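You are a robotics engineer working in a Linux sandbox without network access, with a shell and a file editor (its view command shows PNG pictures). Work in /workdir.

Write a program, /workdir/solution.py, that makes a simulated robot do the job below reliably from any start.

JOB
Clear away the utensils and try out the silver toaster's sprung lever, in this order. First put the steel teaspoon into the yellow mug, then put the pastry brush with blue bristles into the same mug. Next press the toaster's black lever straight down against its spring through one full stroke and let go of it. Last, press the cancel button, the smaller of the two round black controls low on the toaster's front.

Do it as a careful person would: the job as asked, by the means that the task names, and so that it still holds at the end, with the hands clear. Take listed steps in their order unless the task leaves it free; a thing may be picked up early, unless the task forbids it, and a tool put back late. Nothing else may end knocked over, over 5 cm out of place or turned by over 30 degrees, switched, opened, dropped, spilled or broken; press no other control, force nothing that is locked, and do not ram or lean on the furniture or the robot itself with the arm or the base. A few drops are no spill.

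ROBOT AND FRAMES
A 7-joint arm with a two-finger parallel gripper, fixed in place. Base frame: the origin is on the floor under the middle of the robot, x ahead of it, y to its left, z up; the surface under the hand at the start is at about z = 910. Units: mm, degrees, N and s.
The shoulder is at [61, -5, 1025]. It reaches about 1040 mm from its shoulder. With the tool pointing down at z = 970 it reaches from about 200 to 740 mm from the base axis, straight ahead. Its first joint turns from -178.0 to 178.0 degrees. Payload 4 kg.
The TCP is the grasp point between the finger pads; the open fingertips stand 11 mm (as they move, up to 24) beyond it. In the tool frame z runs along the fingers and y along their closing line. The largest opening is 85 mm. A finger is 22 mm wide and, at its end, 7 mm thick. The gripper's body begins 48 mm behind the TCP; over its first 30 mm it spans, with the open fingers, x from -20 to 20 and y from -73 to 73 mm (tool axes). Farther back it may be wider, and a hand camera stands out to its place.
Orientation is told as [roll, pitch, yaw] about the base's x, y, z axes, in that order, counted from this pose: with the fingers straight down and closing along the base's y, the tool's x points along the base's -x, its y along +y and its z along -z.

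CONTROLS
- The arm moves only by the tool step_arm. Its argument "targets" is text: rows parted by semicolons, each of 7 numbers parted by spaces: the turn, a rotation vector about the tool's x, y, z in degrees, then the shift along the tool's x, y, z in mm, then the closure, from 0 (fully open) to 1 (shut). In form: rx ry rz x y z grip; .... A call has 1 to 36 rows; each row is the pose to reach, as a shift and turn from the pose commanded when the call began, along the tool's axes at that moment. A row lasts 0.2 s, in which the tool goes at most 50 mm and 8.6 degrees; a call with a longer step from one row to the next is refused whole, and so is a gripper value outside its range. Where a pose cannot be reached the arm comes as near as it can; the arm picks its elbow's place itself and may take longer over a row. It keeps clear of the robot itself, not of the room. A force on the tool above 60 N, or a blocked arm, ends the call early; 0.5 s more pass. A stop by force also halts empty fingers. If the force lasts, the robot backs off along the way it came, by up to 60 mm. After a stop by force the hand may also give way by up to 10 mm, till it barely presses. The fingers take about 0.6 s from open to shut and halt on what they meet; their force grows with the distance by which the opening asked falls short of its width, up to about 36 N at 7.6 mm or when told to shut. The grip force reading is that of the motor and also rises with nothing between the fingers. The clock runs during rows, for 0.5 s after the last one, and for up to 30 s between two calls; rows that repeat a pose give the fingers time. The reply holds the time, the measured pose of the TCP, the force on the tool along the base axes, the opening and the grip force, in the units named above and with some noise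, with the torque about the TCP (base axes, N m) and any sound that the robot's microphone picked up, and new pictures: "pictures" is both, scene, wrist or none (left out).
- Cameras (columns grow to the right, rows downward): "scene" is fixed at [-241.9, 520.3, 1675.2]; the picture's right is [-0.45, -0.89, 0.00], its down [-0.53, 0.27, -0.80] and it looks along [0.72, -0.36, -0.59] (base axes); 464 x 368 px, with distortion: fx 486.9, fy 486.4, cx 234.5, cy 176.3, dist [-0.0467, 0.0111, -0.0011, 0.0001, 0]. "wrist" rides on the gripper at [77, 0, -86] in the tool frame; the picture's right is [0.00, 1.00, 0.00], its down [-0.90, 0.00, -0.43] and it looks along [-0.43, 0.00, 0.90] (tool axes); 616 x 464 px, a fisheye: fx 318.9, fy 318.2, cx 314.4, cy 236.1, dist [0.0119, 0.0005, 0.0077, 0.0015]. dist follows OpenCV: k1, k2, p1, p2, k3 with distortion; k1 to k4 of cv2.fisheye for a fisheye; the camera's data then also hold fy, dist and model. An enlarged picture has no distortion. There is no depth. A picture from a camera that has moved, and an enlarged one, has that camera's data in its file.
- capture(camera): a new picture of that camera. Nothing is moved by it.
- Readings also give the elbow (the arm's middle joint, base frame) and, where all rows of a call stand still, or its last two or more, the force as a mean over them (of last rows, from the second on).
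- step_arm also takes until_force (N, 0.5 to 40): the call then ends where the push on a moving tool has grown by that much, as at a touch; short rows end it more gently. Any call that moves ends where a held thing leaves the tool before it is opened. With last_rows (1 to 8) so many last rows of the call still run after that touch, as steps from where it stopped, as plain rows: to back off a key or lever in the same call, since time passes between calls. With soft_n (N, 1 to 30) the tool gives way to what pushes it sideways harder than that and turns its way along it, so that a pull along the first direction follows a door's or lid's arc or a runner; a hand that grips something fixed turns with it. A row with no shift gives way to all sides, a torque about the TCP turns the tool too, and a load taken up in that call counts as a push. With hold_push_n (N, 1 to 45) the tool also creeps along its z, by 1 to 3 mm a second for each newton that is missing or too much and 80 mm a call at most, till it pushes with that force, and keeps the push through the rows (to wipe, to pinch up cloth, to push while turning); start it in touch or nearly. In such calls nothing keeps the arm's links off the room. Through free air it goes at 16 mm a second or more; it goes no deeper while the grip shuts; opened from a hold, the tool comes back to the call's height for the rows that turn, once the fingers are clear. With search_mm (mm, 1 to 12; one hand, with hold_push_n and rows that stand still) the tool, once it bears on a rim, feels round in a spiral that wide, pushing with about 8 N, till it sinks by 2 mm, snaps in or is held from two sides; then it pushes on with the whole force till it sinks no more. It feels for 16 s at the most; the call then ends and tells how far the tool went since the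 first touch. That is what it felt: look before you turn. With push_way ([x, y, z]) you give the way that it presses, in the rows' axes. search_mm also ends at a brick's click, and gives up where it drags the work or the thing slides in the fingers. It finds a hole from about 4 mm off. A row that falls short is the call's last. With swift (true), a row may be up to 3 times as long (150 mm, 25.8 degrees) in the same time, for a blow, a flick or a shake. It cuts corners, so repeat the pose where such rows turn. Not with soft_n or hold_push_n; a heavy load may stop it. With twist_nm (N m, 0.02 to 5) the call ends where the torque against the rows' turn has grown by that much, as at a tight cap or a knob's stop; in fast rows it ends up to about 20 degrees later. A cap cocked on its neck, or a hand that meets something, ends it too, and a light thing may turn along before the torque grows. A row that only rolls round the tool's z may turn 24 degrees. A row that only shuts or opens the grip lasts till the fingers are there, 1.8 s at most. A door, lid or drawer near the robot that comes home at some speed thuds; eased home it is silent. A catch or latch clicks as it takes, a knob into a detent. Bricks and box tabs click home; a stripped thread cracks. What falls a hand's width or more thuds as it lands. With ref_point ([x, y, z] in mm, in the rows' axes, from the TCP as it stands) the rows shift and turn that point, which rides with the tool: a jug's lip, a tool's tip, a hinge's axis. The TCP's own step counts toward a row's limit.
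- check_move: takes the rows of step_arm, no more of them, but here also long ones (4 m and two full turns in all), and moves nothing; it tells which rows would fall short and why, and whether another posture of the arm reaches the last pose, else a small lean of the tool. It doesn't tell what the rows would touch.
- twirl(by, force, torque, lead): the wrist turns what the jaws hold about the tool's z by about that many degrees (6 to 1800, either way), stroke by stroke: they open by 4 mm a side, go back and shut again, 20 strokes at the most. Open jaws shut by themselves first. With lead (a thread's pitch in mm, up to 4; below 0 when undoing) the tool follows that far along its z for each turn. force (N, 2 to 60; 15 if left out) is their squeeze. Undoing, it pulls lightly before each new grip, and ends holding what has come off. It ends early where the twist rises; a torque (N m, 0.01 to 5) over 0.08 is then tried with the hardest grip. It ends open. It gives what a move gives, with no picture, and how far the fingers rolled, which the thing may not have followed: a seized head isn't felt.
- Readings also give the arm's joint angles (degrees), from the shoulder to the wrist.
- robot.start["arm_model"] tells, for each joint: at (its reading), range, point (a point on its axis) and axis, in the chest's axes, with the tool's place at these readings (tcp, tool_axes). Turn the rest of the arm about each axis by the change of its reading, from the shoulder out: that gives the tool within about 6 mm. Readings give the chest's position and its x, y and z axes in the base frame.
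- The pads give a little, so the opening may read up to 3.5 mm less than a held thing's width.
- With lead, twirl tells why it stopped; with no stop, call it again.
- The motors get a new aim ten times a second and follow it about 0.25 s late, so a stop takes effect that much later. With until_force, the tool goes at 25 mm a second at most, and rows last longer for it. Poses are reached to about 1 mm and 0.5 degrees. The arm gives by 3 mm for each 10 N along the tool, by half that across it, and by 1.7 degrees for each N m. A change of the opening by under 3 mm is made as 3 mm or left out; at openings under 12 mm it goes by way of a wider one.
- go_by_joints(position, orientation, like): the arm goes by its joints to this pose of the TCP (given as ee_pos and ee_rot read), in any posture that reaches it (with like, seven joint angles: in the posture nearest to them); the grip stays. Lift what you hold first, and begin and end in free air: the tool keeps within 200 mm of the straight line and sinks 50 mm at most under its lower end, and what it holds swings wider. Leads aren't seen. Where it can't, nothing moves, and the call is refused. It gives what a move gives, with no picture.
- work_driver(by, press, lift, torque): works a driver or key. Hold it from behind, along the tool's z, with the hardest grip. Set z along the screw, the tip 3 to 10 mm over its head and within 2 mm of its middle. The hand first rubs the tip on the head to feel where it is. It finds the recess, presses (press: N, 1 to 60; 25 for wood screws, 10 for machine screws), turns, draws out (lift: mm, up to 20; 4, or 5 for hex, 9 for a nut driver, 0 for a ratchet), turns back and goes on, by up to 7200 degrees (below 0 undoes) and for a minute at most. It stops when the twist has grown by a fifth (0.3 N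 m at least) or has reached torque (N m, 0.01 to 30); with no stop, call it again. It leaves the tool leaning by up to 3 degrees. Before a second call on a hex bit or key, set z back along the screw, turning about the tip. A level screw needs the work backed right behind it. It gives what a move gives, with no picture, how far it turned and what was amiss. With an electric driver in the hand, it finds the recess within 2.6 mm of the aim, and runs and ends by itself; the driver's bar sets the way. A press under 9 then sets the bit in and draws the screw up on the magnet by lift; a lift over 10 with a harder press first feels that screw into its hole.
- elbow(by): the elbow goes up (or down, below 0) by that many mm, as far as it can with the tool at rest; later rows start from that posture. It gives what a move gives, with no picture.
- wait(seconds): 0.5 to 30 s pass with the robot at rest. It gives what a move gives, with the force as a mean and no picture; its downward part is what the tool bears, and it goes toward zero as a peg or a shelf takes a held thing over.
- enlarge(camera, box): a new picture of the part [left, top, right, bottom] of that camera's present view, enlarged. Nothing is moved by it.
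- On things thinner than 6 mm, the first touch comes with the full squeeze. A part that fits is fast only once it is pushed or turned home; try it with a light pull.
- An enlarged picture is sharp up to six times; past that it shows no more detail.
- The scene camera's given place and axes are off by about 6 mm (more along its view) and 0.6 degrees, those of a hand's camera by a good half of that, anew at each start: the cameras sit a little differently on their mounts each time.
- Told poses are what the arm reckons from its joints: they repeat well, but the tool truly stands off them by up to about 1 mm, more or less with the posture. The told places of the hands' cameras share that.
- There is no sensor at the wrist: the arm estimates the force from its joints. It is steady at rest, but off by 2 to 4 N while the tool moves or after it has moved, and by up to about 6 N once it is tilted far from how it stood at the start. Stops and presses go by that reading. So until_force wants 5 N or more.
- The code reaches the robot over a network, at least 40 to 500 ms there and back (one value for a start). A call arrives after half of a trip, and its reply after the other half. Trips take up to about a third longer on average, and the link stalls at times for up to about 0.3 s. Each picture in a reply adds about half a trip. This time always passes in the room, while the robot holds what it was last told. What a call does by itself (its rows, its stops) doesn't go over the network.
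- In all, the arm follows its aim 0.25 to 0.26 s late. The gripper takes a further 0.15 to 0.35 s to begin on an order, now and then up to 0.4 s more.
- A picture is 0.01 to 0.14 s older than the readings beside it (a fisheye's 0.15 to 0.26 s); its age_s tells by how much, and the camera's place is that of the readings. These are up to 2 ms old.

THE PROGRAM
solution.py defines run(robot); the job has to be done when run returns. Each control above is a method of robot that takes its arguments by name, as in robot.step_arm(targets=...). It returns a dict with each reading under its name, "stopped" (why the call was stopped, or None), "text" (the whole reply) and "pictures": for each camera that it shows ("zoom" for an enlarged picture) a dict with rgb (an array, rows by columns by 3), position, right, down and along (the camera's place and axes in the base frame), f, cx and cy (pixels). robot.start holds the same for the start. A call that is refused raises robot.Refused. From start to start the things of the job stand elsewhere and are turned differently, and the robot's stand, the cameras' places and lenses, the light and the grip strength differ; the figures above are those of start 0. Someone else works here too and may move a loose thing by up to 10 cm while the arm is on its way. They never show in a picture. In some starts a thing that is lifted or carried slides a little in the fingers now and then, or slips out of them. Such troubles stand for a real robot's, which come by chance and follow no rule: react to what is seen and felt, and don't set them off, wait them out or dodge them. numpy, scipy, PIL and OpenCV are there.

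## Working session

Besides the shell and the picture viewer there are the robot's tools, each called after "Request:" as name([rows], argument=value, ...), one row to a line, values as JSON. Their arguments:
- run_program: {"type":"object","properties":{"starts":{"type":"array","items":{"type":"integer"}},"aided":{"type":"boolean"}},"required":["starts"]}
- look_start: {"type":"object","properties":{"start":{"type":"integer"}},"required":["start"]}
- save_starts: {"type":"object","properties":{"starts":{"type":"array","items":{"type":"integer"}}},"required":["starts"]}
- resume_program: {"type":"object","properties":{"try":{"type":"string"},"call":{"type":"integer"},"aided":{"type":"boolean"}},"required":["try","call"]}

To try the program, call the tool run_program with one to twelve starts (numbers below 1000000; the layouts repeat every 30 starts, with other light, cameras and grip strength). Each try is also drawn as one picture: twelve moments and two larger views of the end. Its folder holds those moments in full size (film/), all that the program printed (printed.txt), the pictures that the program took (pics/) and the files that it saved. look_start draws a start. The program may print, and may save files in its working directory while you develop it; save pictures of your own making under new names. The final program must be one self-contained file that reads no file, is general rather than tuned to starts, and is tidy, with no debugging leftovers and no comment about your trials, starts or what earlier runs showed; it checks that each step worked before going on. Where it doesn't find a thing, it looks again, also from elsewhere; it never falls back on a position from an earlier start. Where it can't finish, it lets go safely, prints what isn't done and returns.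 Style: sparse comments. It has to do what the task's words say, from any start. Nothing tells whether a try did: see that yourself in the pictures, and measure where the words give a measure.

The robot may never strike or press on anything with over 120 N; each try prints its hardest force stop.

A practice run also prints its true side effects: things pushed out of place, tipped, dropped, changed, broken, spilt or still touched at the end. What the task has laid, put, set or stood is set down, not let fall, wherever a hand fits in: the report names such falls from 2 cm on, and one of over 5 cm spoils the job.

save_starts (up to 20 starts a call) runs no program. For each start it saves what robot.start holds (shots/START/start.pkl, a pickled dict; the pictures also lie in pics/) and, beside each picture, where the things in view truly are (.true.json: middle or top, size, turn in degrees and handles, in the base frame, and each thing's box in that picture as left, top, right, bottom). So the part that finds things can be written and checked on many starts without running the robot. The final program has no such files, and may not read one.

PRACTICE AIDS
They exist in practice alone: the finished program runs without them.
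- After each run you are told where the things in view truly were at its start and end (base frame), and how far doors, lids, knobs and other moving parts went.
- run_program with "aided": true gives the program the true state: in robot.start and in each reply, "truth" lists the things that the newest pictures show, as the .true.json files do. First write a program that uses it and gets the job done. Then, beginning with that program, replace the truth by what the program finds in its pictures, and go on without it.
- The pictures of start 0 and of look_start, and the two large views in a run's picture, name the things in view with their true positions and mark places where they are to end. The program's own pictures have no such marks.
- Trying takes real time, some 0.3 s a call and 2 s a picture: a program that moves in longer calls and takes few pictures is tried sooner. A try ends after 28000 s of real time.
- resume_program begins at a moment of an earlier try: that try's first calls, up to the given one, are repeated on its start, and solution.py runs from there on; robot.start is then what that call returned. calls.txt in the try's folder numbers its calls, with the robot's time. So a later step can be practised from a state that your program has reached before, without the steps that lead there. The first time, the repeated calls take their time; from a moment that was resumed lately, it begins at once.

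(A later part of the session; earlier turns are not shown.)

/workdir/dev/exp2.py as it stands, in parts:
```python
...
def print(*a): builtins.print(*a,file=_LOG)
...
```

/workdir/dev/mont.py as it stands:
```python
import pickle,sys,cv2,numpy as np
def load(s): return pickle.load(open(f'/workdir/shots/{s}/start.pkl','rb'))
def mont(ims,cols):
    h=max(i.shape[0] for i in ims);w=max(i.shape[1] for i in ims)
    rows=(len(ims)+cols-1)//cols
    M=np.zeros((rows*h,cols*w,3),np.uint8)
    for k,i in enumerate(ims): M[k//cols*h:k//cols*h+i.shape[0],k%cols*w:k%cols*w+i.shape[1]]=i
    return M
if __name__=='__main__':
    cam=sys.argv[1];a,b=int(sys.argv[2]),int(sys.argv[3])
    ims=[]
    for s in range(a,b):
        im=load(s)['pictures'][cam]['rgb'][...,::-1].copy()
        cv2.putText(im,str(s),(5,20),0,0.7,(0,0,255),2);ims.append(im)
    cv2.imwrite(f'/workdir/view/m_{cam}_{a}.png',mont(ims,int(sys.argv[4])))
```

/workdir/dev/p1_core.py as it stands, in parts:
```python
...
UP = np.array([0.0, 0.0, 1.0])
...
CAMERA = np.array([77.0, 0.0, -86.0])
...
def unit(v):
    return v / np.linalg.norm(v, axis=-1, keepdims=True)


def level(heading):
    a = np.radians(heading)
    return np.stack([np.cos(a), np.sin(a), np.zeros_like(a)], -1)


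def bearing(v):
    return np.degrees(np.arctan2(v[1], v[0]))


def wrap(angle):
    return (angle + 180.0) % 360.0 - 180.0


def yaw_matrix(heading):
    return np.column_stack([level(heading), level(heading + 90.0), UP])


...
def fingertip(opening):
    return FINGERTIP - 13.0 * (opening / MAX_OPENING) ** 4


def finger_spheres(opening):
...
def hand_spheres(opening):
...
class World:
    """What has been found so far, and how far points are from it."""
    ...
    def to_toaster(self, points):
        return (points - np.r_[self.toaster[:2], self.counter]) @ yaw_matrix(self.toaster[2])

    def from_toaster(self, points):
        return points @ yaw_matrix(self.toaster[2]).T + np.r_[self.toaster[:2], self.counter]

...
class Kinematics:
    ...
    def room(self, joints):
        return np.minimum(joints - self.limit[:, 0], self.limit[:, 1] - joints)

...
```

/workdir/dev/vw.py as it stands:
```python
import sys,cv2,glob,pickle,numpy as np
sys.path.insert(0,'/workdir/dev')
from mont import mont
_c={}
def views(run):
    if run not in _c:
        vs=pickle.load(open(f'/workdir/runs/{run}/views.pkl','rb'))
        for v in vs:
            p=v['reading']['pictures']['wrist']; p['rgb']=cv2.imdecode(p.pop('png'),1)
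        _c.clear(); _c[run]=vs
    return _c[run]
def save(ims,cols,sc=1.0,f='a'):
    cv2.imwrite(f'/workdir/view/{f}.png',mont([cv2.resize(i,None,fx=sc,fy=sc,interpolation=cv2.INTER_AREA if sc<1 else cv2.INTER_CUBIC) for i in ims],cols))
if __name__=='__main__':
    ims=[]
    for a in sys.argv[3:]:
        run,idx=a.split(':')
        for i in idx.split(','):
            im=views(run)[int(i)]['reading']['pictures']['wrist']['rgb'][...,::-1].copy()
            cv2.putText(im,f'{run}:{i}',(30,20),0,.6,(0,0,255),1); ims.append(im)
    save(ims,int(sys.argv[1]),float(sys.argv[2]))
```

View /workdir/view/a.png

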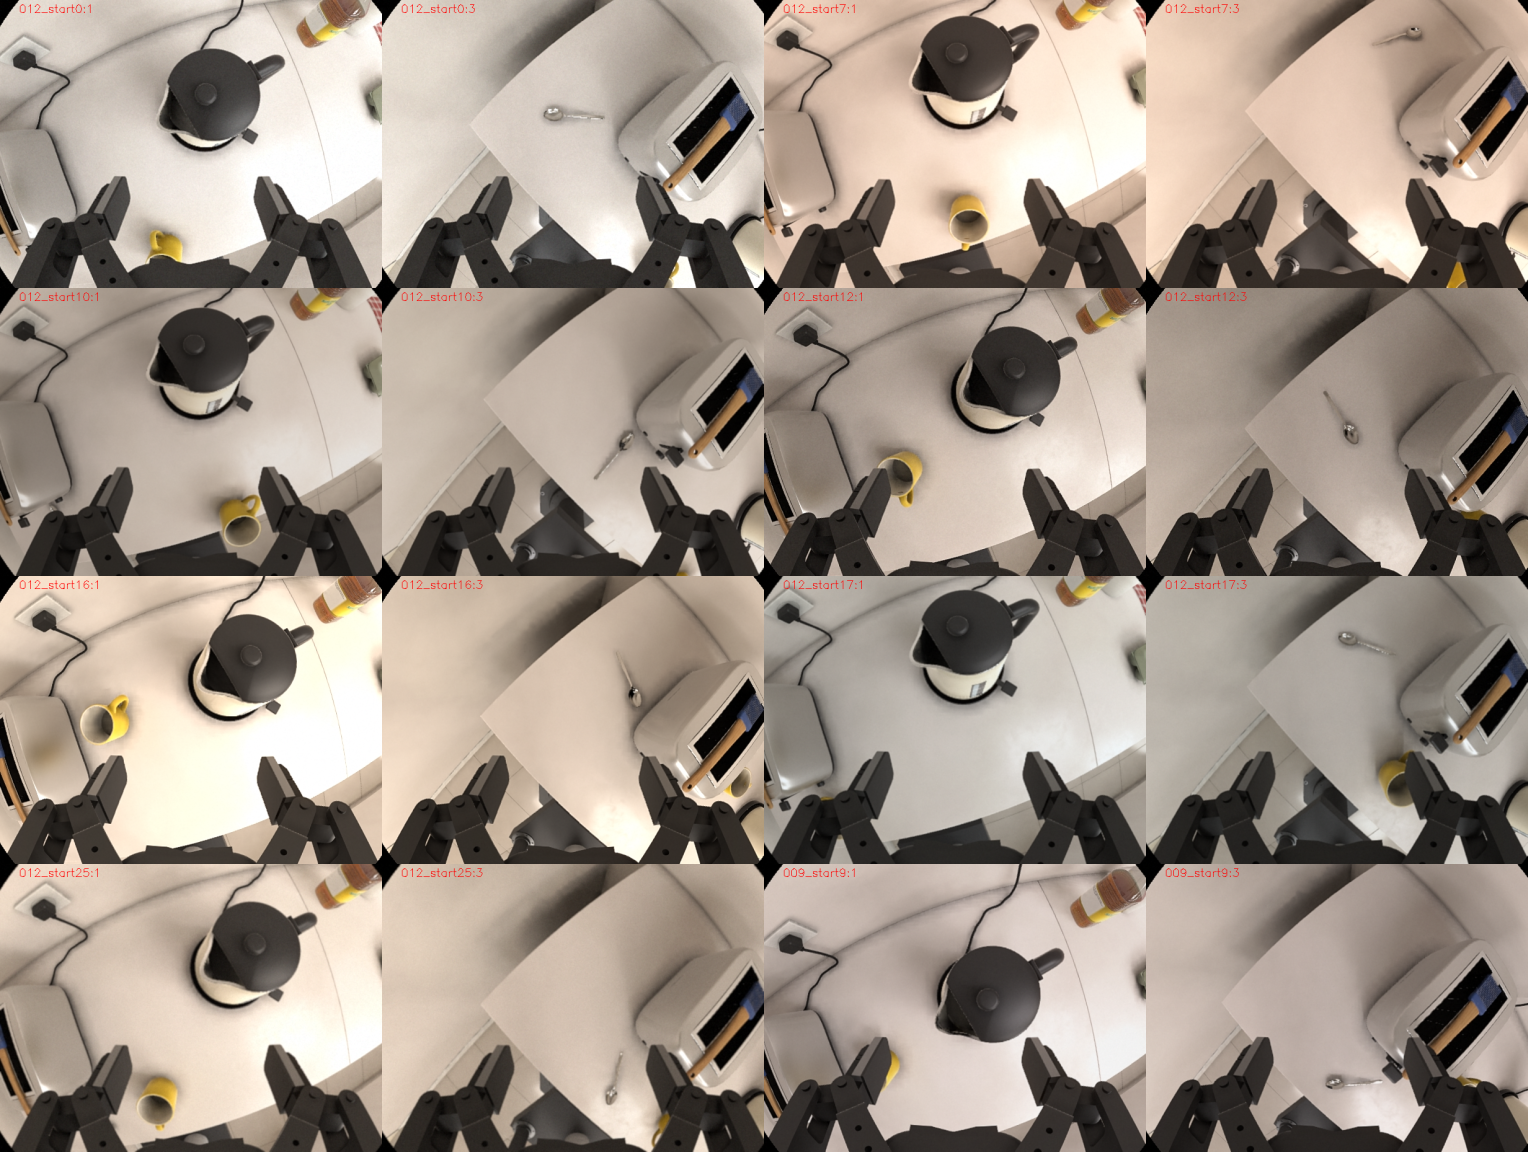

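```bash
cd /workdir/dev; cat > s1_view.py <<'EOF'


# ---------------------------------------------------------------- pictures

def ramp(x, low, high):
    return np.clip((x - low) / (high - low), 0, 1)


def blur(image, sigma):
    return cv2.GaussianBlur(image, (0, 0), sigma)


def sample(image, pixels):
    """Values at the pixels; NaN outside the picture."""
    flat = np.float32(pixels).reshape(-1, 2)
    padded = np.resize(flat, (len(flat) // 1000 + 1, 1000, 2))
    values = cv2.remap(image, padded, None, cv2.INTER_LINEAR, borderValue=[np.nan] * 4)
    return values.reshape(-1, *image.shape[2:])[:len(flat)].reshape(pixels.shape[:-1] + image.shape[2:])


class View:
    """A picture of the hand camera as maps of shade and colour, which are NaN where the hand hides the room."""

    def __init__(self, reading, mount_error=(0.0, 0.0, 0.0)):
        picture = reading["pictures"]["wrist"]
        self.tcp, self.tool = np.array(reading["ee_pos"], float), measured_axes(reading)
        self.opening = reading["grip_width"]
        self.eye = picture["position"] + self.tool @ mount_error
        self.axes = np.column_stack([picture[name] for name in ("right", "down", "along")])
        self.focal = np.array([picture["f"], picture["fy"]])
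        self.centre = np.array([picture["cx"], picture["cy"]])
        self.lens = np.r_[picture["dist"][::-1], 1.0]

        rgb = np.float32(picture["rgb"])
        self.hidden = self.hand_mask(rgb.shape[:2]) | self.lens_corners(rgb)
        rgb = rgb / self.white(rgb[~self.hidden])
        self.brightness = rgb.mean(2)
        red, green, blue = np.moveaxis(blur(rgb, 0.8), 2, 0)
        warmth = (red - blue) / (red + 0.12)
        hue = (green - blue) / np.maximum(red - blue, 0.02)
        self.shade = self.masked(np.log(self.brightness + 0.08))
        self.dark = self.masked(ramp(rgb.max(2), 0.65, 0.3))
        self.yellow = self.masked(ramp(warmth, 0.1, 0.45) * ramp(hue, 0.58, 0.7))
        self.wood = self.masked(ramp(warmth, 0.12, 0.33) * ramp(hue, 0.7, 0.58))
        self.blue = self.masked(ramp((blue - red) / (blue + 0.12), 0.1, 0.3))

    def masked(self, image):
        return np.float32(np.where(self.hidden, np.nan, image))

    @staticmethod
    def white(colours):
        """The colour of the pale surfaces that fill most of the picture."""
        brightness = colours.sum(1)
        low, high = np.percentile(brightness, [35, 90])
        pale = colours[(brightness >= low) & (brightness <= high)]
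        unclipped = colours[(brightness >= 0.6 * low) & (colours.max(1) < 248)]
        tint = np.median(unclipped / (unclipped.mean(1, keepdims=True) + 1), 0)
        return np.float32(tint * np.median(pale.mean(1)) + 1)

    @staticmethod
    def lens_corners(rgb):
        labels = ndimage.label(rgb.max(2) < 14)[0]
        corners = labels[[0, 0, -1, -1], [0, -1, 0, -1]]
        return ndimage.binary_dilation(np.isin(labels, corners[corners > 0]), iterations=6)

    def hand_mask(self, shape):
        mask = np.zeros(shape, np.uint8)
        for part in hand_parts(self.opening):
            pixels = self.project(self.tcp + part @ self.tool.T)
            cv2.fillConvexPoly(mask, cv2.convexHull(np.int32(pixels.clip(-2000, 2000))), 1)
        return cv2.dilate(mask, np.ones((7, 7), np.uint8)) > 0

    def project(self, points):
        local = (points - self.eye) @ self.axes
        radius = np.hypot(local[..., 0], local[..., 1]) + 1e-9
        angle = np.minimum(np.arctan2(radius, local[..., 2]), 1.5)
        stretch = angle * np.polyval(self.lens, angle ** 2) / radius
        return self.centre + self.focal * local[..., :2] * stretch[..., None]

    def read(self, name, points):
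        return sample(getattr(self, name), self.project(points))
EOF
cat > tc.py <<'EOF'
from vw import *
import pickle,glob
from scipy.spatial.transform import Rotation
def measured_axes(reading): return Rotation.from_euler("xyz", reading["ee_rot"], degrees=True).as_matrix() * [-1, 1, -1]
for s in range(0,40,3):
    r=pickle.load(open(f'/workdir/shots/{s}/start.pkl','rb')); p=r['pictures']['wrist']; A=measured_axes(r)
    print(s,((p['position']-r['ee_pos'])@A).round(1),(p['along']@A).round(3),(p['right']@A).round(3),p['f'],p['cx'],p['cy'],p['rgb'].shape)
EOF
python tc.py
```

```text
0 [ 76.9   0.3 -86.3] [-0.427 -0.001  0.904] [-0.     1.     0.001] 318.9 314.4 236.1 (464, 616, 3)
3 [ 76.6  -0.3 -86.6] [-0.43   0.002  0.903] [ 0.002  1.    -0.002] 318.9 314.4 236.1 (464, 616, 3)
6 [ 76.5   0.2 -86.4] [-0.43  -0.     0.903] [-0.  1.  0.] 318.9 314.4 236.1 (464, 616, 3)
9 [ 76.8   0.  -86.7] [-0.43  -0.001  0.903] [-0.     1.     0.001] 318.9 314.4 236.1 (464, 616, 3)
12 [ 77.    0.1 -86.6] [-0.43  -0.     0.903] [0.001 1.    0.   ] 318.9 314.4 236.1 (464, 616, 3)
15 [ 77.   -0.3 -86.2] [-0.43  -0.001  0.903] [-0.002  1.     0.001] 318.9 314.4 236.1 (464, 616, 3)
18 [ 76.7   0.1 -86.6] [-0.431  0.     0.903] [0. 1. 0.] 318.9 314.4 236.1 (464, 616, 3)
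21 [ 77.   -0.2 -86.5] [-0.431  0.001  0.902] [ 0.     1.    -0.001] 318.9 314.4 236.1 (464, 616, 3)
24 [ 76.7  -0.1 -86.9] [-0.431 -0.001  0.902] [-0.     1.     0.001] 318.9 314.4 236.1 (464, 616, 3)
27 [ 76.8   0.1 -86.4] [-0.429 -0.001  0.903] [-0.001  1.     0.   ] 318.9 314.4 236.1 (464, 616, 3)
30 [ 76.5  -0.1 -86.4] [-0.431 -0.001  0.903] [-0.     1.     0.001] 318.9 314.4 236.1 (464, 616, 3)
33 [ 76.9   0.  -86.4] [-0.431  0.     0.902] [ 0.  1. -0.] 318.9 314.4 236.1 (464, 616, 3)
36 [ 77.1  -0.3 -86.3] [-0.43   0.     0.903] [-0.  1. -0.] 318.9 314.4 236.1 (464, 616, 3)
39 [ 76.9   0.4 -86. ] [-0.431 -0.001  0.902] [0.    1.    0.001] 318.9 314.4 236.1 (464, 616, 3)
```

```bash
cd /workdir/dev; cat > t1.py <<'EOF'
exec(open('p1_core.py').read())
from vw import *
from geo import project
vs=views('012_start8'); ims=[]
for i in (2,9,21,31):
    r=vs[i]['reading']; p=r['pictures']['wrist']; A=measured_axes(r); w=r['grip_width']
    S=2.2; im=cv2.resize(np.uint8(255*(p['rgb'][230:,:330,::-1]/255)**0.6),None,fx=S,fy=S,interpolation=cv2.INTER_CUBIC)
    tip=fingertip(w)
    def P(q): return tuple(np.int32((project(p,r['ee_pos']+A@np.array(q,float))-[0,230]+.5)*S))
    for x in (-11,11):
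        for y in (w/2,w/2+7):
            cv2.line(im,P((x,-y,tip)),P((x,-y,tip-38)),(0,255,0),1)
        cv2.line(im,P((x,-w/2,tip)),P((x,-w/2-7,tip)),(0,255,0),1)
    for y in (w/2,w/2+7): cv2.line(im,P((-11,-y,tip)),P((11,-y,tip)),(0,255,0),1)
    for s in np.vstack([hand_spheres(w)]):
        c=P(s[:3]); d=np.linalg.norm(s[:3]-CAMERA)
        if d>s[3]*1.5: cv2.circle(im,c,int(S*319*s[3]/d),(0,0,255),1)
    print(w,tip); ims.append(im)
save(ims,2)
EOF
python t1.py
```

```text
85.3 10.81549667374098
31.9 23.74211244678967
42.0 23.225065830150502
0.0 24.0
```

View /workdir/view/a.png

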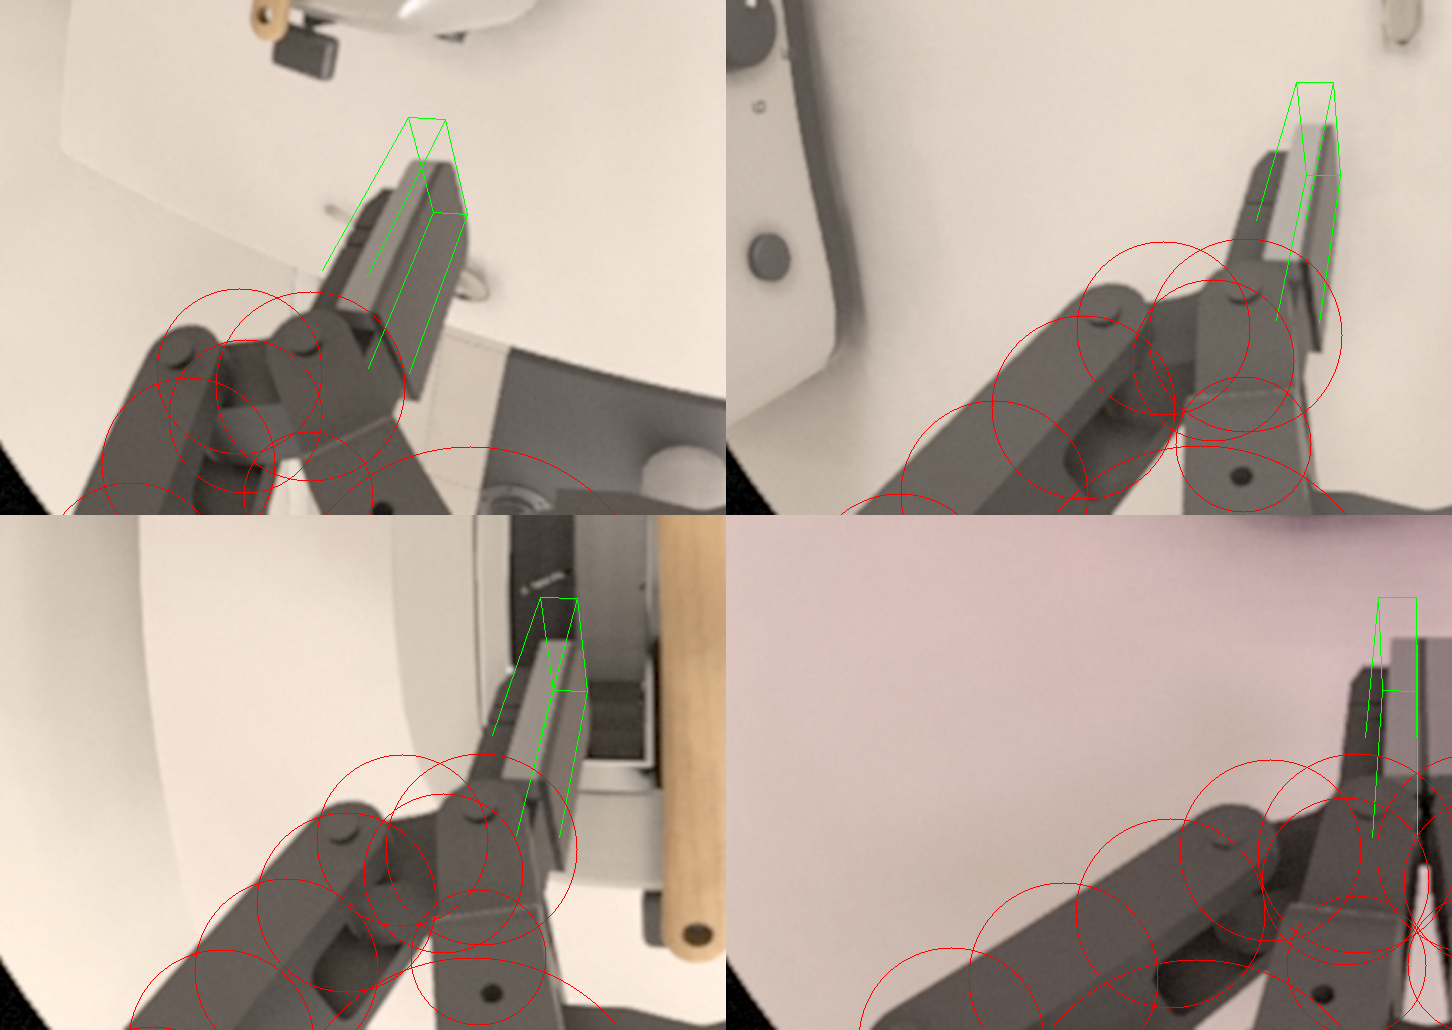

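```bash
cd /workdir/dev; python - <<'EOF'
s=open('s1_view.py').read()
old=s[s.index("    def hand_mask"):s.index("    def project")]
new='''    def hand_mask(self, shape):
        spheres = np.vstack([finger_spheres(self.opening), hand_spheres(self.opening)])
        spheres = spheres[(spheres[:, 0] < 30) & (spheres[:, 2] > -100)]
        centres = self.tcp + spheres[:, :3] @ self.tool.T
        mask = np.zeros(shape, np.uint8)
        for (u, v), radius in zip(self.project(centres), spheres[:, 3] / self.pixel_size(centres)):
            cv2.circle(mask, (int(u), int(v)), int(1.05 * radius + 4), 1, -1)
        return mask > 0

    def pixel_size(self, points):
        return np.linalg.norm(points - self.eye, axis=-1) / self.focal[0]

'''
s=s.replace(old,new)
s+='''

def box(low, high):
    return np.array(list(product(*zip(low, high))), float)


def disc(centre, radius, axes=(0, 1)):
    points = np.tile(np.asarray(centre, float), (24, 1))
    points[:, axes] += radius * level(np.arange(0.0, 360, 15))[:, :2]
    return points


class Outline:
    """Points on the outlines of convex bodies, with the ways that lead out of them in a picture."""

    def __init__(self, view, bodies, count=40):
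        self.view, points, ways, hulls = view, [], [], []
        for corners in bodies:
            rays = unit(corners - view.eye)
            frame = Rotation.align_vectors([UP], [unit(rays.mean(0))])[0].apply(rays)
            order = cv2.convexHull(np.float32(frame[:, :2] / frame[:, 2:]), returnPoints=False)[:, 0]
            order = np.r_[order, order[0]]
            length = np.r_[0, np.cumsum(np.linalg.norm(np.diff(rays[order], axis=0), axis=1))]
            stops = (np.arange(count) + [[0.5], [0.51]]) * length[-1] / count
            here, ahead = np.stack([np.interp(stops, length, c) for c in corners[order].T], -1)
            pixels = view.project(here)
            points.append(here)
            ways.append(unit(view.project(ahead) - pixels)[:, ::-1] * [1, -1])
            hulls.append(np.float32(pixels))
            ways[-1] *= np.sign(((pixels - pixels.mean(0)) * ways[-1]).sum())
        self.points, self.ways = np.vstack(points), np.vstack(ways)
        free = [all(cv2.pointPolygonTest(hull, pixel.tolist(), False) < 0 for hull in hulls)
                for pixel in np.vstack(hulls) + 2 * self.ways]
        self.points, self.ways = self.points[free], self.ways[free]

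    def contrast(self, image, points, reaches):
        """How much higher the image is inside than outside when the outline lies on these points."""
        pixels = self.view.project(points)
        steps = [sample(image, pixels - r * self.ways) - sample(image, pixels + r * self.ways) for r in reaches]
        return np.mean(steps, 0)


def fit(score, guess, spread, size=50, rounds=25):
    """The best values within a spread round the guess, and their score; `score` takes many rows at once."""
    guess, spread = np.asarray(guess, float), np.asarray(spread, float)
    trials = guess + spread * np.random.default_rng(0).uniform(-1, 1, (size, len(guess)))
    trials[0] = guess
    result = optimize.differential_evolution(
        lambda values: -score(values.T), np.column_stack([guess - spread, guess + spread]), init=trials, seed=0,
        strategy="randtobest1bin", maxiter=rounds, tol=1e-4, polish=False, vectorized=True, updating="deferred")
    return result.x, -result.fun
'''
open('s1_view.py','w').write(s)
EOF
cat > lib.py <<'EOF'
import glob,pickle,time,os,sys
os.chdir('/workdir/dev')
exec(open('p1_core.py').read())
for _f in sorted(glob.glob('s[0-9]_*.py')): exec(compile(open(_f).read(),_f,'exec'))
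from vw import views as run_views, save
np.set_printoptions(precision=1,suppress=True,linewidth=170)
def shot(s): return pickle.load(open(f'/workdir/shots/{s}/start.pkl','rb'))
def bgr(r): return r['pictures']['wrist']['rgb'][...,::-1].copy()
def dots(im,px,c=(0,0,255),S=1,o=(0,0)):
    for p in np.reshape(px,(-1,2)):
        if np.isfinite(p).all(): cv2.circle(im,tuple(np.int32(((p-o+.5)*S-.5)*16)),14,c,-1,cv2.LINE_AA,4)
    return im
EOF
cat > t2.py <<'EOF'
from lib import *
res=[];ims=[]
for s in range(40):
    r=shot(s); v=View(r)
    bodies=[v.tcp+box((-11,sd*42.5,-26),(11,sd*50,11))@v.tool.T for sd in (-1,1)]
    o=Outline(v,bodies,60); loc=(o.points-v.tcp)@v.tool
    keep=(loc[:,2]>3)|((loc[:,0]<0)&(loc[:,2]>-22)); o.points,o.ways=o.points[keep],o.ways[keep]
    img=np.float32(-np.log(v.brightness+.08))
    sc=lambda R:(lambda e: np.nan_to_num(np.tanh(o.contrast(img,o.points-(e@v.tool.T)[:,None],R)*1.5)).mean(1))
    e,q=fit(sc((2,5,9)),[0,0,0],[13,13,13],80); e,q=fit(sc((1,2)),e,[3,3,3])
    res.append(np.r_[e,q*10])
    if s<8:
        im=cv2.resize(bgr(r)[250:400,150:480],None,fx=2.2,fy=2.2,interpolation=cv2.INTER_CUBIC); ims.append(dots(im,v.project(o.points-v.tool@e),S=2.2,o=(150,250)))
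res=np.array(res); print(res.T); print(np.median(res,0),res.mean(0),res.std(0)); save(ims,2)
EOF
time python t2.py
```

```text
[[  2.1  -3.3  -1.8  -1.2  -3.3   4.6   1.   -0.1   5.1  -3.    2.7   1.6  -1.6   2.5  -1.8  -0.3  -0.4  -1.8  -3.8   5.3   4.5  -0.5   1.7   6.2   3.   -1.5   2.9
    2.9   0.2  -3.4  -2.5   0.3   4.6   0.8   1.3  15.2   2.8   1.8  -2.1   2.5]
 [  2.2  -1.7  -0.7  -0.    3.8   3.4   0.8   0.2  -0.5   2.   -0.3  -0.5   1.7  -0.8   2.5   2.4   2.1   1.    0.1  -3.7  -0.5   1.    0.1  -4.7   3.9  -1.9   1.8
    2.2   0.   -1.    0.7  -5.1   1.2   1.    0.8   6.2   3.5   0.3   2.6   7.9]
 [ -3.3  -0.5  -2.8   8.    2.9  -0.7   0.5   1.6   5.3   1.9  -0.2  -3.3   4.3  -3.7   0.9  -0.2   2.6   2.3  -0.    3.3   3.5   2.6   1.1  -8.3  -4.    5.5   0.2
   -1.6   5.8   2.2  -3.4  -2.7  -6.2   5.   -4.4 -15.9   1.9   3.1   6.3  -5.6]
 [  6.8   6.2   6.3   5.1   5.7   6.7   6.6   5.6   5.6   6.8   6.7   5.5   7.4   6.5   6.8   6.8   6.5   6.    5.9   6.6   6.8   6.4   5.8   4.9   5.6   5.9   6.4
    6.5   6.    6.3   6.2   5.4   4.8   6.8   5.6   5.3   7.1   6.2   6.3   5.7]]
[0.9 0.8 0.7 6.2] [1.1 0.8 0.1 6.2] [3.5 2.5 4.5 0.6]
real	0m4.890s
user	0m4.898s
sys	0m0.167s
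```

View /workdir/view/a.png

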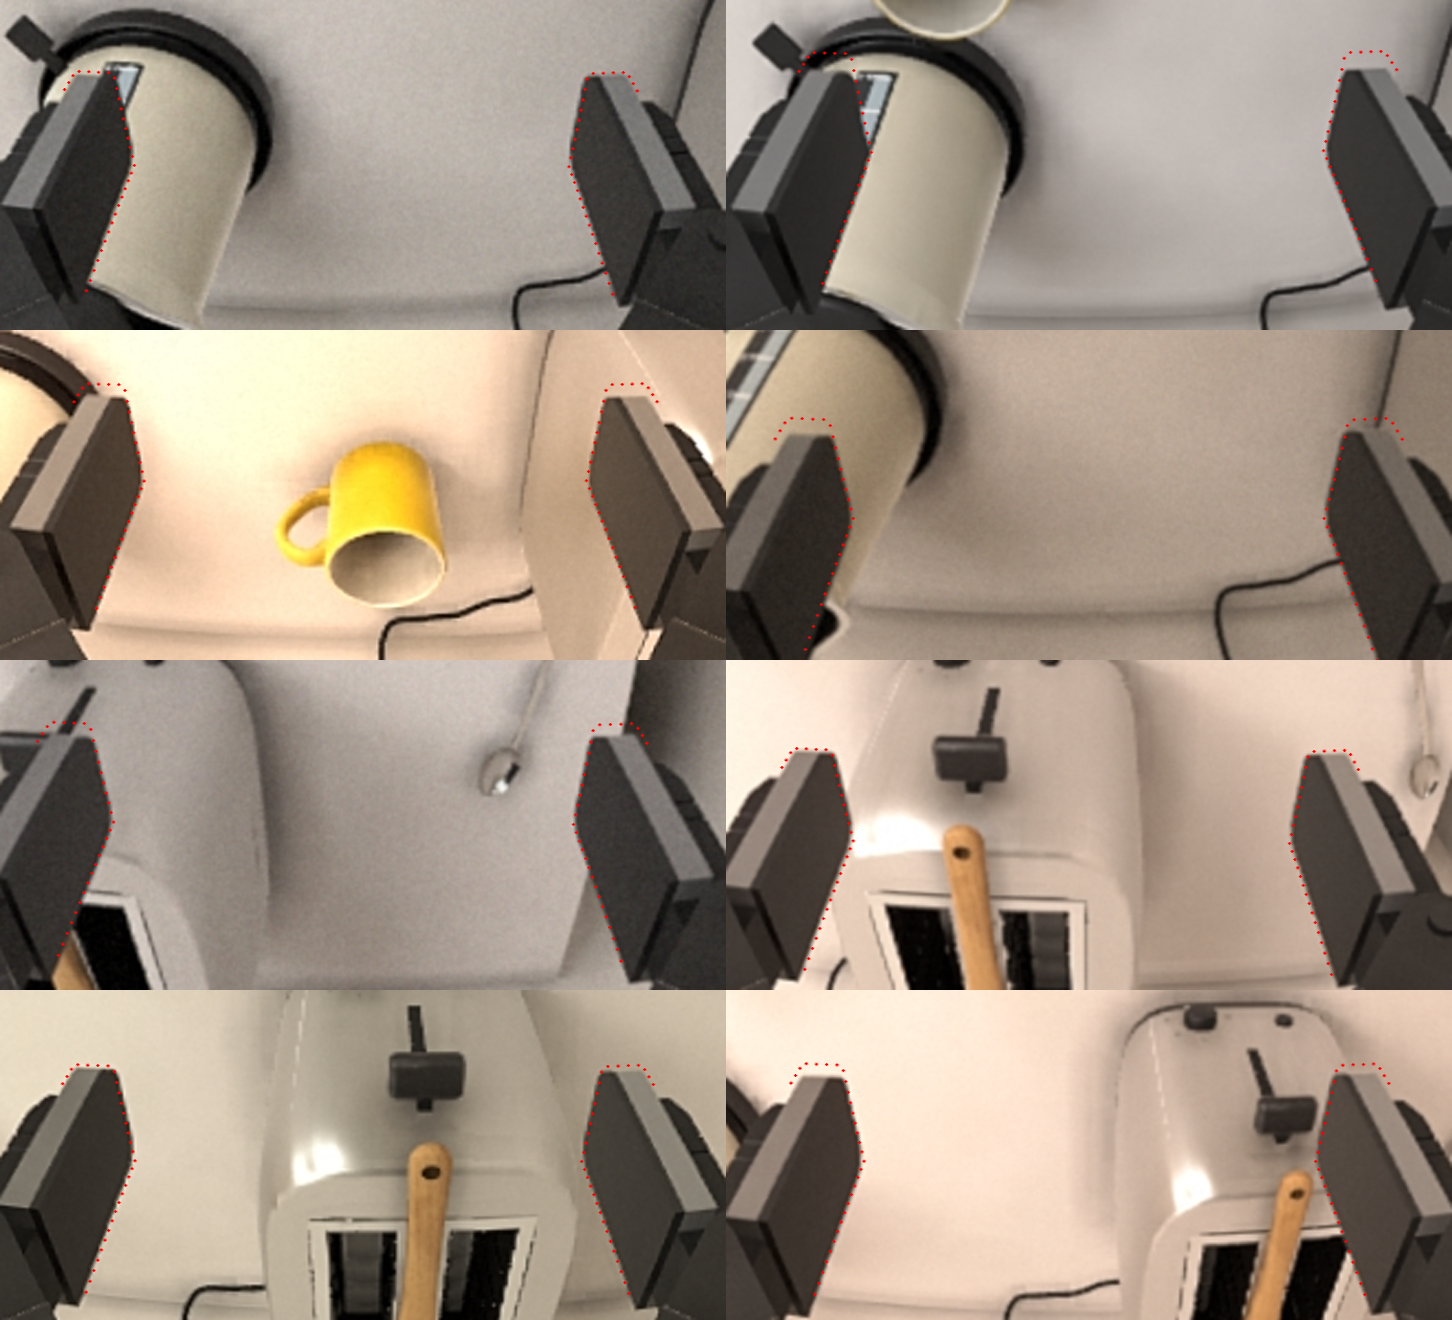

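```bash
cd /workdir/dev; cat > t2.py <<'EOF'
from lib import *
V=[View(shot(s)) for s in range(40)]
def calib(v,xa,xb,half,th,tip,e0=None):
    bodies=[v.tcp+box((xa,sd*half,-26),(xb,sd*(half+th),tip))@v.tool.T for sd in (-1,1)]
    o=Outline(v,bodies,80); loc=(o.points-v.tcp)@v.tool
    keep=(loc[:,2]>tip-8)|((loc[:,0]<0)&(loc[:,2]>-22)); o.points,o.ways=o.points[keep],o.ways[keep]
    img=np.float32(-np.log(v.brightness+.08))
    sc=lambda R:(lambda e: np.nan_to_num(np.tanh(o.contrast(img,o.points-(e@v.tool.T)[:,None],R)*1.)).mean(1))
    e,q=fit(sc((2,5,9)),[0,0,0],[13,13,13],80); e,q=fit(sc((1,2)),e,[3,3,3])
    return np.r_[e,q*100],o
for w in (8,9,9.5,10,11):
  for th in (6.5,7.5):
    res=np.array([calib(v,-w,w,42.5,th,11)[0] for v in V[:40]]); print(w,th,np.median(res,0),res.mean(0),res.std(0))
EOF
time python t2.py
```

```text
8 6.5 [ 3.8  0.9 -0.4 53.6] [ 3.9  0.9 -0.6 51.7] [3.2 2.4 4.1 6.4]
8 7.5 [ 3.5  0.9 -0.4 51.1] [ 3.7  1.  -0.7 49.4] [3.3 2.4 4.3 5.8]
9 6.5 [ 2.3  0.9 -1.  55.2] [ 2.5  1.  -1.1 53.1] [3.5 2.4 4.3 6.8]
9 7.5 [ 2.1  0.9 -0.9 55. ] [ 2.4  0.9 -1.  53.4] [3.4 2.4 4.1 7. ]
9.5 6.5 [ 1.8  0.8 -0.3 56.9] [ 1.9  0.8 -0.3 55.1] [2.7 2.3 3.7 7.2]
9.5 7.5 [ 1.6  0.8 -0.2 57.5] [ 1.7  0.8 -0.1 56.3] [2.7 2.2 3.6 8. ]
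10 6.5 [ 1.4  0.8  0.2 56.6] [ 1.5  0.8  0.  54.6] [2.8 2.3 3.9 7.6]
10 7.5 [ 1.6  0.8  0.2 58.1] [ 1.7  0.8  0.1 56.1] [2.8 2.3 3.9 9. ]
11 6.5 [ 0.4  0.8 -0.2 51.6] [ 0.8  0.8 -0.3 50.9] [3.4 2.5 4.4 6.3]
11 7.5 [ 0.4  0.8 -0.2 49.8] [ 0.7  0.8 -0.3 49. ] [3.5 2.5 4.4 5.2]
real	0m22.082s
user	0m21.821s
sys	0m0.406s
```

```bash
cd /workdir/dev; cat > s2_room.py <<'EOF'


# ---------------------------------------------------------------- finding the toaster, the counter and the mug

def find_mount_error(views):
    """How far the camera sits from its stated place, judged by where it shows the wide open fingers."""
    view, half, tip = views[0], MAX_OPENING / 2, fingertip(MAX_OPENING)
    pads = [box((-11.0, side * half, tip - 37), (8.4, side * (half + 7.5), tip)) for side in (-1, 1)]
    outline = Outline(view, [view.tcp + pad @ view.tool.T for pad in pads], 80)
    local = (outline.points - view.tcp) @ view.tool
    free = (local[:, 2] > tip - 8) | ((local[:, 0] < 0) & (local[:, 2] > tip - 33))
    gloom = -np.log(np.mean([view.brightness for view in views], 0) + 0.08)
    error = np.zeros(3)
    for spread, reaches in ((13.0, (2, 5, 9)), (3.0, (1, 2))):
        def score(errors):
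            steps = outline.contrast(gloom, outline.points - (errors @ view.tool.T)[:, None], reaches)
            return np.tanh(steps[:, free]).mean(1)
        error = fit(score, error, [spread] * 3, 80)[0]
    return error


def floor_grid(step, height, centre=(450.0, 0.0), half=(650.0, 900.0)):
    x, y = np.meshgrid(*[np.arange(c - h, c + h + 1, step) for c, h in zip(centre, half)], indexing="ij")
    return np.dstack([x, y, np.full_like(x, height)])


def overlay(views, name, points):
    """A map's mean at the points, in which near views count most; zero where none sees them."""
    values = np.array([view.read(name, points) for view in views])
    weights = np.array([view.pixel_size(points) ** -2 for view in views]) * np.isfinite(values)
    return np.float32(np.nansum(values * weights, 0) / (weights.sum(0) + 1e-6))


def peaks(image, count, apart):
    rows, columns = np.nonzero((image == ndimage.maximum_filter(image, apart)) & (image > 0))
    order = np.argsort(-image[rows, columns])[:count]
    return list(zip(rows[order], columns[order]))


def place(points, poses, height):
    """Points of a thing for each of its poses (x, y, yaw) on a level."""
    ahead, left = level(poses[:, None, 2]), level(poses[:, None, 2] + 90)
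    origin = np.column_stack([poses[:, :2], np.full(len(poses), height)])[:, None]
    return origin + points[:, :1] * ahead + points[:, 1:2] * left + points[:, 2:] * UP


def fit_outlines(views, name, bodies, pose, height, spreads):
    """Moves a thing on its level till its bodies stand out best in a map; gives its pose and how well they do."""
    for spread in spreads:
        origin, turn, seen = np.r_[pose[:2], height], yaw_matrix(pose[2]), []
        for view in views:
            parts = [origin + body @ turn.T for body in bodies((view.eye - origin) @ turn)]
            if parts and np.isfinite(view.read(name, np.vstack(parts))).any():
                outline = Outline(view, parts)
                size = np.median(view.pixel_size(outline.points))
                seen.append((outline, (outline.points - origin) @ turn, np.maximum(spread[0] / size * np.array([0.15, 0.4]), [1, 2])))
        if not seen:
            return pose, 0.0

        def score(poses):
            steps = np.hstack([outline.contrast(getattr(outline.view, name), place(local, poses, height), reaches)
                               for outline, local, reaches in seen])
            return np.nansum(steps, 1) / (np.isfinite(steps[0]).sum() + 10)
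        pose, quality = fit(score, pose, spread, 30, 20)
    return pose, quality


def toaster_parts(eye, lever_down=0.0):
    """The toaster's black parts that show from an eye in its frame."""
    face, parts = -TOASTER_HALF[0], []
    if eye[2] > TOASTER_HEIGHT + 25:
        parts += [box((-84, 12 * side, TOASTER_HEIGHT), (84, 44 * side, TOASTER_HEIGHT)) for side in (-1, 1)]
    if eye[0] < face + 30:
        parts.append(KNOB - lever_down * UP + box(-KNOB_HALF, KNOB_HALF))
    if eye[0] < face - 40:
        parts.append(box((face, -3.3, 70), (face, 3.3, 165)))
        for centre, radius in ((DIAL, 12.5), (BUTTON, 6.5)):
            parts.append(np.vstack([disc(centre, radius, (1, 2)), disc((face, *centre[1:]), radius, (1, 2))]))
    return parts


def find_toaster(views, world):
    """Looks for the two slots in a bright top, and tells front from back by the controls."""
    step = 6.0
    grid = floor_grid(step, world.counter + TOASTER_HEIGHT)
    dark, patch = overlay(views, "dark", grid), floor_grid(step, 0.0, (0, 0), (144, 144))
    yaws, matches = np.arange(-90.0, 90, 6), []
    for yaw in yaws:
        x, y = np.abs(np.moveaxis(patch @ yaw_matrix(yaw), 2, 0)[:2])
        slots, rim = (x < 84) & (y > 14) & (y < 44), (x < 115) & (y < 70) & ((x > 94) | (y > 54))
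        matches.append(cv2.filter2D(dark, -1, slots / slots.sum() - rim / rim.sum()))
    best = np.argmax(matches, 0)
    guesses = [np.r_[grid[cell][:2], yaws[best[cell]] + turn] for cell in peaks(np.max(matches, 0), 3, 25) for turn in (0, 180)]
    fits = [fit_outlines(views, "dark", toaster_parts, guess, world.counter, [(12, 12, 6)]) for guess in guesses]
    if fits:
        pose = max(fits, key=lambda found: found[1])[0]
        pose, quality = fit_outlines(views, "dark", toaster_parts, pose, world.counter, [(4, 4, 2)])
        if quality > 0.15:
            return np.r_[pose[:2], wrap(pose[2])]
    return None


def refine_toaster(views, world):
    """The toaster's pose and how far down its lever is, from close views of its front."""
    fits = []
    for down in (0.0, LEVER_STROKE):
        spreads = [(10, 10, 2.5), (4, 4, 1)]
        fits.append((*fit_outlines(views, "dark", lambda eye: toaster_parts(eye, down), world.toaster, world.counter, spreads), down))
    return fits
EOF
cat >> lib.py <<'EOF'
RUNS=sorted(os.path.basename(os.path.dirname(p)) for p in glob.glob('/workdir/runs/*/views.pkl'))
def truth(v,name):
    return next((t for t in v['reading'].get('truth',[]) if t['name']==name),None)
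def true_toaster(vs):
    t=next(truth(v,'toaster lever') for v in vs if truth(v,'toaster lever')); yaw=bearing(np.array(t['centre'])-t['handles'][0])
    return np.r_[(np.array(t['handles'][0])+150*level(yaw))[:2],yaw]
def true_mug(v):
    t=truth(v,'mug')
    if t: return np.r_[(np.array(t['centre'])-18.5*level(t['yaw']))[:2],t['yaw']]
def survey_of(vs): return [v for v in vs if v['tag'][-1]=='survey']
_E={}
def mount(run):
    if run not in _E: _E[run]=find_mount_error([View(v['reading']) for v in survey_of(run_views(run))])
    return _E[run]
GOOD=[r for r in RUNS if r not in ('009_start0','012_start11','012_start20','013_start11','010_start0','011_start0')]
EOF
cat > t3.py <<'EOF'
from lib import *
for run in GOOD:
    vs=run_views(run); e=mount(run); T=true_toaster(vs); w=World(); out=[]
    for ee in (0*e,e):
        V=[View(v['reading'],ee) for v in survey_of(vs)]
        t0=time.time(); w.toaster=find_toaster(V,w); out.append(w.toaster-T)
    print(run,e,*out,f'{time.time()-t0:.1f}s')
    for i,v in enumerate(vs):
        if v['tag'][-1] in('inspect_toaster','press_lever','press_cancel'):
            f=refine_toaster([View(v['reading'],e)],w); k=int(f[1][1]>f[0][1])
            print('    ',i,v['tag'][-1][:9],truth(v,'toaster lever')['now'],k,f[k][0]-T,round(f[0][1],2),round(f[1][1],2))
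EOF
time python t3.py
```

```text
009_start9 [-4.6  1.8  0.3] [   2.9    2.1 -179.9] [ -0.3  -1.6 179.9] 0.6s
     30 inspect_t -0.0 0 [  3.9   0.5 181. ] 0.71 0.71
     31 press_lev -0.0 0 [ -0.3  -1.6 179.9] 0.0 0.0
     32 inspect_t 75.4 0 [  4.1   0.3 181. ] 0.71 0.71
     33 press_can 75.4 0 [ -0.3  -1.6 179.9] 0.0 0.0
     34 inspect_t -0.0 0 [  3.8  -1.3 179.3] 0.65 0.65
012_start0 [ 1.6  2.1 -4. ] [  -3.8    2.6 -178.3] [  -0.3    1.  -179.8] 0.6s
012_start10 [ 1.5 -0.8 -1.2] [  -0.4    0.3 -179.9] [   0.7    1.4 -179.7] 0.5s
     41 inspect_t -0.0 0 [   1.5    0.4 -179. ] 0.7 0.7
     42 press_lev -0.0 0 [   0.7    1.4 -179.7] 0.0 0.0
     43 inspect_t 75.4 0 [   1.2   -0.5 -179.6] 0.72 0.72
     44 press_can 75.4 0 [   0.7    1.4 -179.7] 0.0 0.0
     45 inspect_t -0.0 0 [   0.7   -0.3 -179.6] 0.69 0.69
012_start12 [-1.8  1.5  4.6] [-0.1 -3.8 -0.6] [  -1.2   -1.8 -179.8] 0.6s
     40 inspect_t -0.0 0 [  -3.1   -1.4 -180.4] 0.66 0.66
     41 press_lev -0.0 0 [   5.1   -2.3 -179.7] 0.47 0.47
     42 inspect_t 75.4 0 [   5.5    0.3 -179.3] 0.69 0.69
     43 press_can 75.4 0 [  -1.2   -1.8 -179.8] 0.0 0.0
     44 inspect_t -0.0 0 [   5.1   -0.3 -179.8] 0.71 0.71
012_start16 [-0.9  2.6  2.7] [ -0.6   1.3 179.8] [ -0.3  -2.7 179.8] 0.5s
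     32 inspect_t -0.0 0 [ -1.4  -2.4 179.7] 0.68 0.68
     33 press_lev -0.0 0 [ -0.3  -2.7 179.8] 0.0 0.0
     34 inspect_t 75.4 0 [  6.   -0.9 180.1] 0.71 0.71
     35 press_can 75.4 0 [ -0.3  -2.7 179.8] 0.0 0.0
     36 inspect_t -0.0 0 [ -1.4  -2.6 179.2] 0.67 0.67
012_start17 [-2.9  0.8  0.8] [  2.5   1.1 179.9] [  0.1  -0.8 179.9] 0.5s
     40 inspect_t -0.0 0 [  4.5  -0.9 179.9] 0.7 0.7
     41 press_lev -0.0 0 [  0.1  -0.8 179.9] 0.0 0.0
     42 inspect_t 75.4 0 [  4.6  -0.6 180.1] 0.7 0.7
     43 press_can 75.4 0 [  0.1  -0.8 179.9] 0.0 0.0
     44 inspect_t -0.0 0 [  4.2  -1.6 179.4] 0.69 0.69
012_start25 [-1.5 -1.9  5.3] [  0.2  -0.8 179.6] [  -0.3   -0.9 -179.9] 0.5s
     32 inspect_t -0.0 0 [   0.8    1.4 -178.9] 0.64 0.64
     33 press_lev -0.0 0 [   4.2    1.  -179.8] 0.44 0.44
     34 inspect_t 75.4 0 [   3.4    1.3 -179.9] 0.73 0.73
     35 press_can 75.4 0 [  -0.3   -0.9 -179.9] 0.0 0.0
     36 inspect_t -0.0 0 [   0.6    0.3 -179.7] 0.71 0.71
012_start7 [-0.9 -0.2  1.5] [   1.3    1.  -179.7] [   0.     0.9 -179.7] 0.5s
012_start8 [ 3.8 -0.4  4.3] [  -1.9   -5.4 -179.9] [  0.9  -0.5 180. ] 0.5s
     28 inspect_t -0.0 0 [  2.9  -1.4 179.9] 0.71 0.71
     29 press_lev -0.0 0 [ -8.1   8.3 180.6] 0.1 0.1
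     30 inspect_t 75.4 0 [  3.3  -1.2 180.4] 0.72 0.72
     31 press_can 75.4 0 [  0.9  -0.5 180. ] 0.0 0.0
     32 inspect_t -0.0 0 [  3.5  -0.4 180. ] 0.68 0.68
real	0m30.228s
user	0m30.046s
sys	0m0.314s
```

```bash
cd /workdir/dev; python - <<'EOF'
s=open('s2_room.py').read()
s=s.replace("return np.nansum(steps, 1) / (np.isfinite(steps[0]).sum() + 10)","return np.nansum(steps, 1) / 40")
s=s.replace("if quality > 0.15:","if quality > 0.8:")
open('s2_room.py','w').write(s)
EOF
cat > t4.py <<'EOF'
from lib import *
ims=[]
for run,idx in (('012_start8',(28,29,31,32,2)),('012_start12',(40,41,43,44)),('012_start16',(32,35,36))):
    vs=run_views(run); e=mount(run); T=true_toaster(vs); w=World(); w.toaster=T
    for i in idx:
        v=View(vs[i]['reading'],e); down=truth(vs[i],'toaster lever')['now']
        parts=[w.from_toaster(p) for p in toaster_parts(w.to_toaster(v.eye),down)]
        o=Outline(v,parts); c=v.project(w.from_toaster(np.array([-135,0,120.])))
        org=np.int32(np.clip(c-[85,100],0,[616-170,464-220])); S=2.2
        im=cv2.resize(bgr(vs[i]['reading'])[org[1]:org[1]+220,org[0]:org[0]+170],None,fx=S,fy=S,interpolation=cv2.INTER_CUBIC)
        ims.append(dots(im,v.project(o.points),S=S,o=org))
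save(ims,4)
EOF
python t4.py; python t3.py
```

```text
009_start9 [-4.6  1.8  0.3] [ 2.8  2.1 -0.3] [ 0.4 -1.8 -0.3] 0.6s
     30 inspect_t -0.0 0 [ 2.  -0.8 -0.1] 2.86 2.17
     31 press_lev -0.0 0 [ 1.7 -1.6 -0.5] 2.29 1.64
     32 inspect_t 75.4 1 [ 2.3 -0.7 -0.2] 2.02 2.86
     33 press_can 75.4 1 [14.3 -8.6 -1.9] 0.63 0.64
     34 inspect_t -0.0 0 [ 1.9 -0.3  0.1] 2.81 2.13
012_start0 [ 1.6  2.1 -4. ] [-2.9  1.6 -0.6] [ 0.   0.8 -0.1] 0.6s
012_start10 [ 1.5 -0.8 -1.2] [-0.   0.3 -0.3] [ 1.   1.5 -0.2] 0.6s
     41 inspect_t -0.0 0 [ 0.3 -0.9  0. ] 2.94 2.25
     42 press_lev -0.0 0 [ 0.2 -1.6 -0.4] 2.26 1.63
     43 inspect_t 75.4 1 [ 0.4 -0.3  0.2] 2.11 2.89
     44 press_can 75.4 0 [ 11.  -11.1  -3.5] 0.47 0.47
     45 inspect_t -0.0 0 [ 0.1 -1.2 -0.1] 2.92 2.25
012_start12 [-1.8  1.5  4.6] [0.4 3.4 2. ] [-1.1 -2.   0.1] 0.6s
     40 inspect_t -0.0 0 [-2.  -1.2 -0.3] 3.03 2.38
     41 press_lev -0.0 0 [ 2.9 -3.  -0.9] 2.32 1.75
     42 inspect_t 75.4 1 [ 4.2 -1.1 -0.2] 2.16 3.0
     43 press_can 75.4 0 [12.7  0.6  3.3] 0.72 0.59
     44 inspect_t -0.0 0 [ 3.8 -1.6 -0.3] 2.92 2.29
012_start16 [-0.9  2.6  2.7] [-0.5  2.   1.3] [ 0.1 -2.5  0.1] 0.6s
     32 inspect_t -0.0 0 [-0.8 -3.  -0.5] 3.0 2.34
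     33 press_lev -0.0 0 [ 3.1 -3.4 -1.2] 2.22 1.61
     34 inspect_t 75.4 1 [ 4.9 -1.2 -0.3] 2.12 2.91
     35 press_can 75.4 1 [13.7 -0.4  3.1] 0.62 0.71
     36 inspect_t -0.0 0 [-0.8 -2.7 -0.5] 3.01 2.38
012_start17 [-2.9  0.8  0.8] [ 3.   1.  -0.1] [ 0.9 -0.8 -0.1] 0.6s
     40 inspect_t -0.0 0 [ 2.8 -1.2 -0.3] 2.63 2.05
     41 press_lev -0.0 0 [ 2.6 -1.8 -0.5] 2.07 1.48
     42 inspect_t 75.4 1 [ 3.3 -1.2 -0.2] 1.84 2.53
     43 press_can 75.4 0 [ 6.4 -1.   0.4] 0.89 0.86
     44 inspect_t -0.0 0 [ 2.9 -1.3 -0.3] 2.46 1.9
012_start25 [-1.5 -1.9  5.3] [ 4.7 -1.3  0.3] [ 1.5 -0.8 -0.1] 0.6s
     32 inspect_t -0.0 0 [ 0.5 -0.2  0.2] 2.6 1.99
     33 press_lev -0.0 0 [ 1.7 -0.5 -0.5] 2.18 1.61
     34 inspect_t 75.4 1 [2.4 1.3 0.3] 1.96 2.69
     35 press_can 75.4 1 [6.8 1.1 0.7] 0.53 0.54
     36 inspect_t -0.0 0 [ 0.4 -0.   0.2] 2.71 2.13
012_start7 [-0.9 -0.2  1.5] [ 1.5  1.1 -0.1] [ 0.5  1.  -0.1] 0.6s
012_start8 [ 3.8 -0.4  4.3] [-0.1 -5.4 -0.6] [ 1.8 -0.5 -0.1] 0.6s
     28 inspect_t -0.0 0 [ 2.1 -1.3  0. ] 2.83 2.2
     29 press_lev -0.0 0 [ 1.7 -3.3 -0.8] 2.17 1.56
     30 inspect_t 75.4 1 [ 2.3 -1.6 -0.1] 2.09 2.85
     31 press_can 75.4 1 [ 0.9 -2.2 -0.8] 1.44 1.7
     32 inspect_t -0.0 0 [ 2.4 -1.  -0.4] 2.85 2.24
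```

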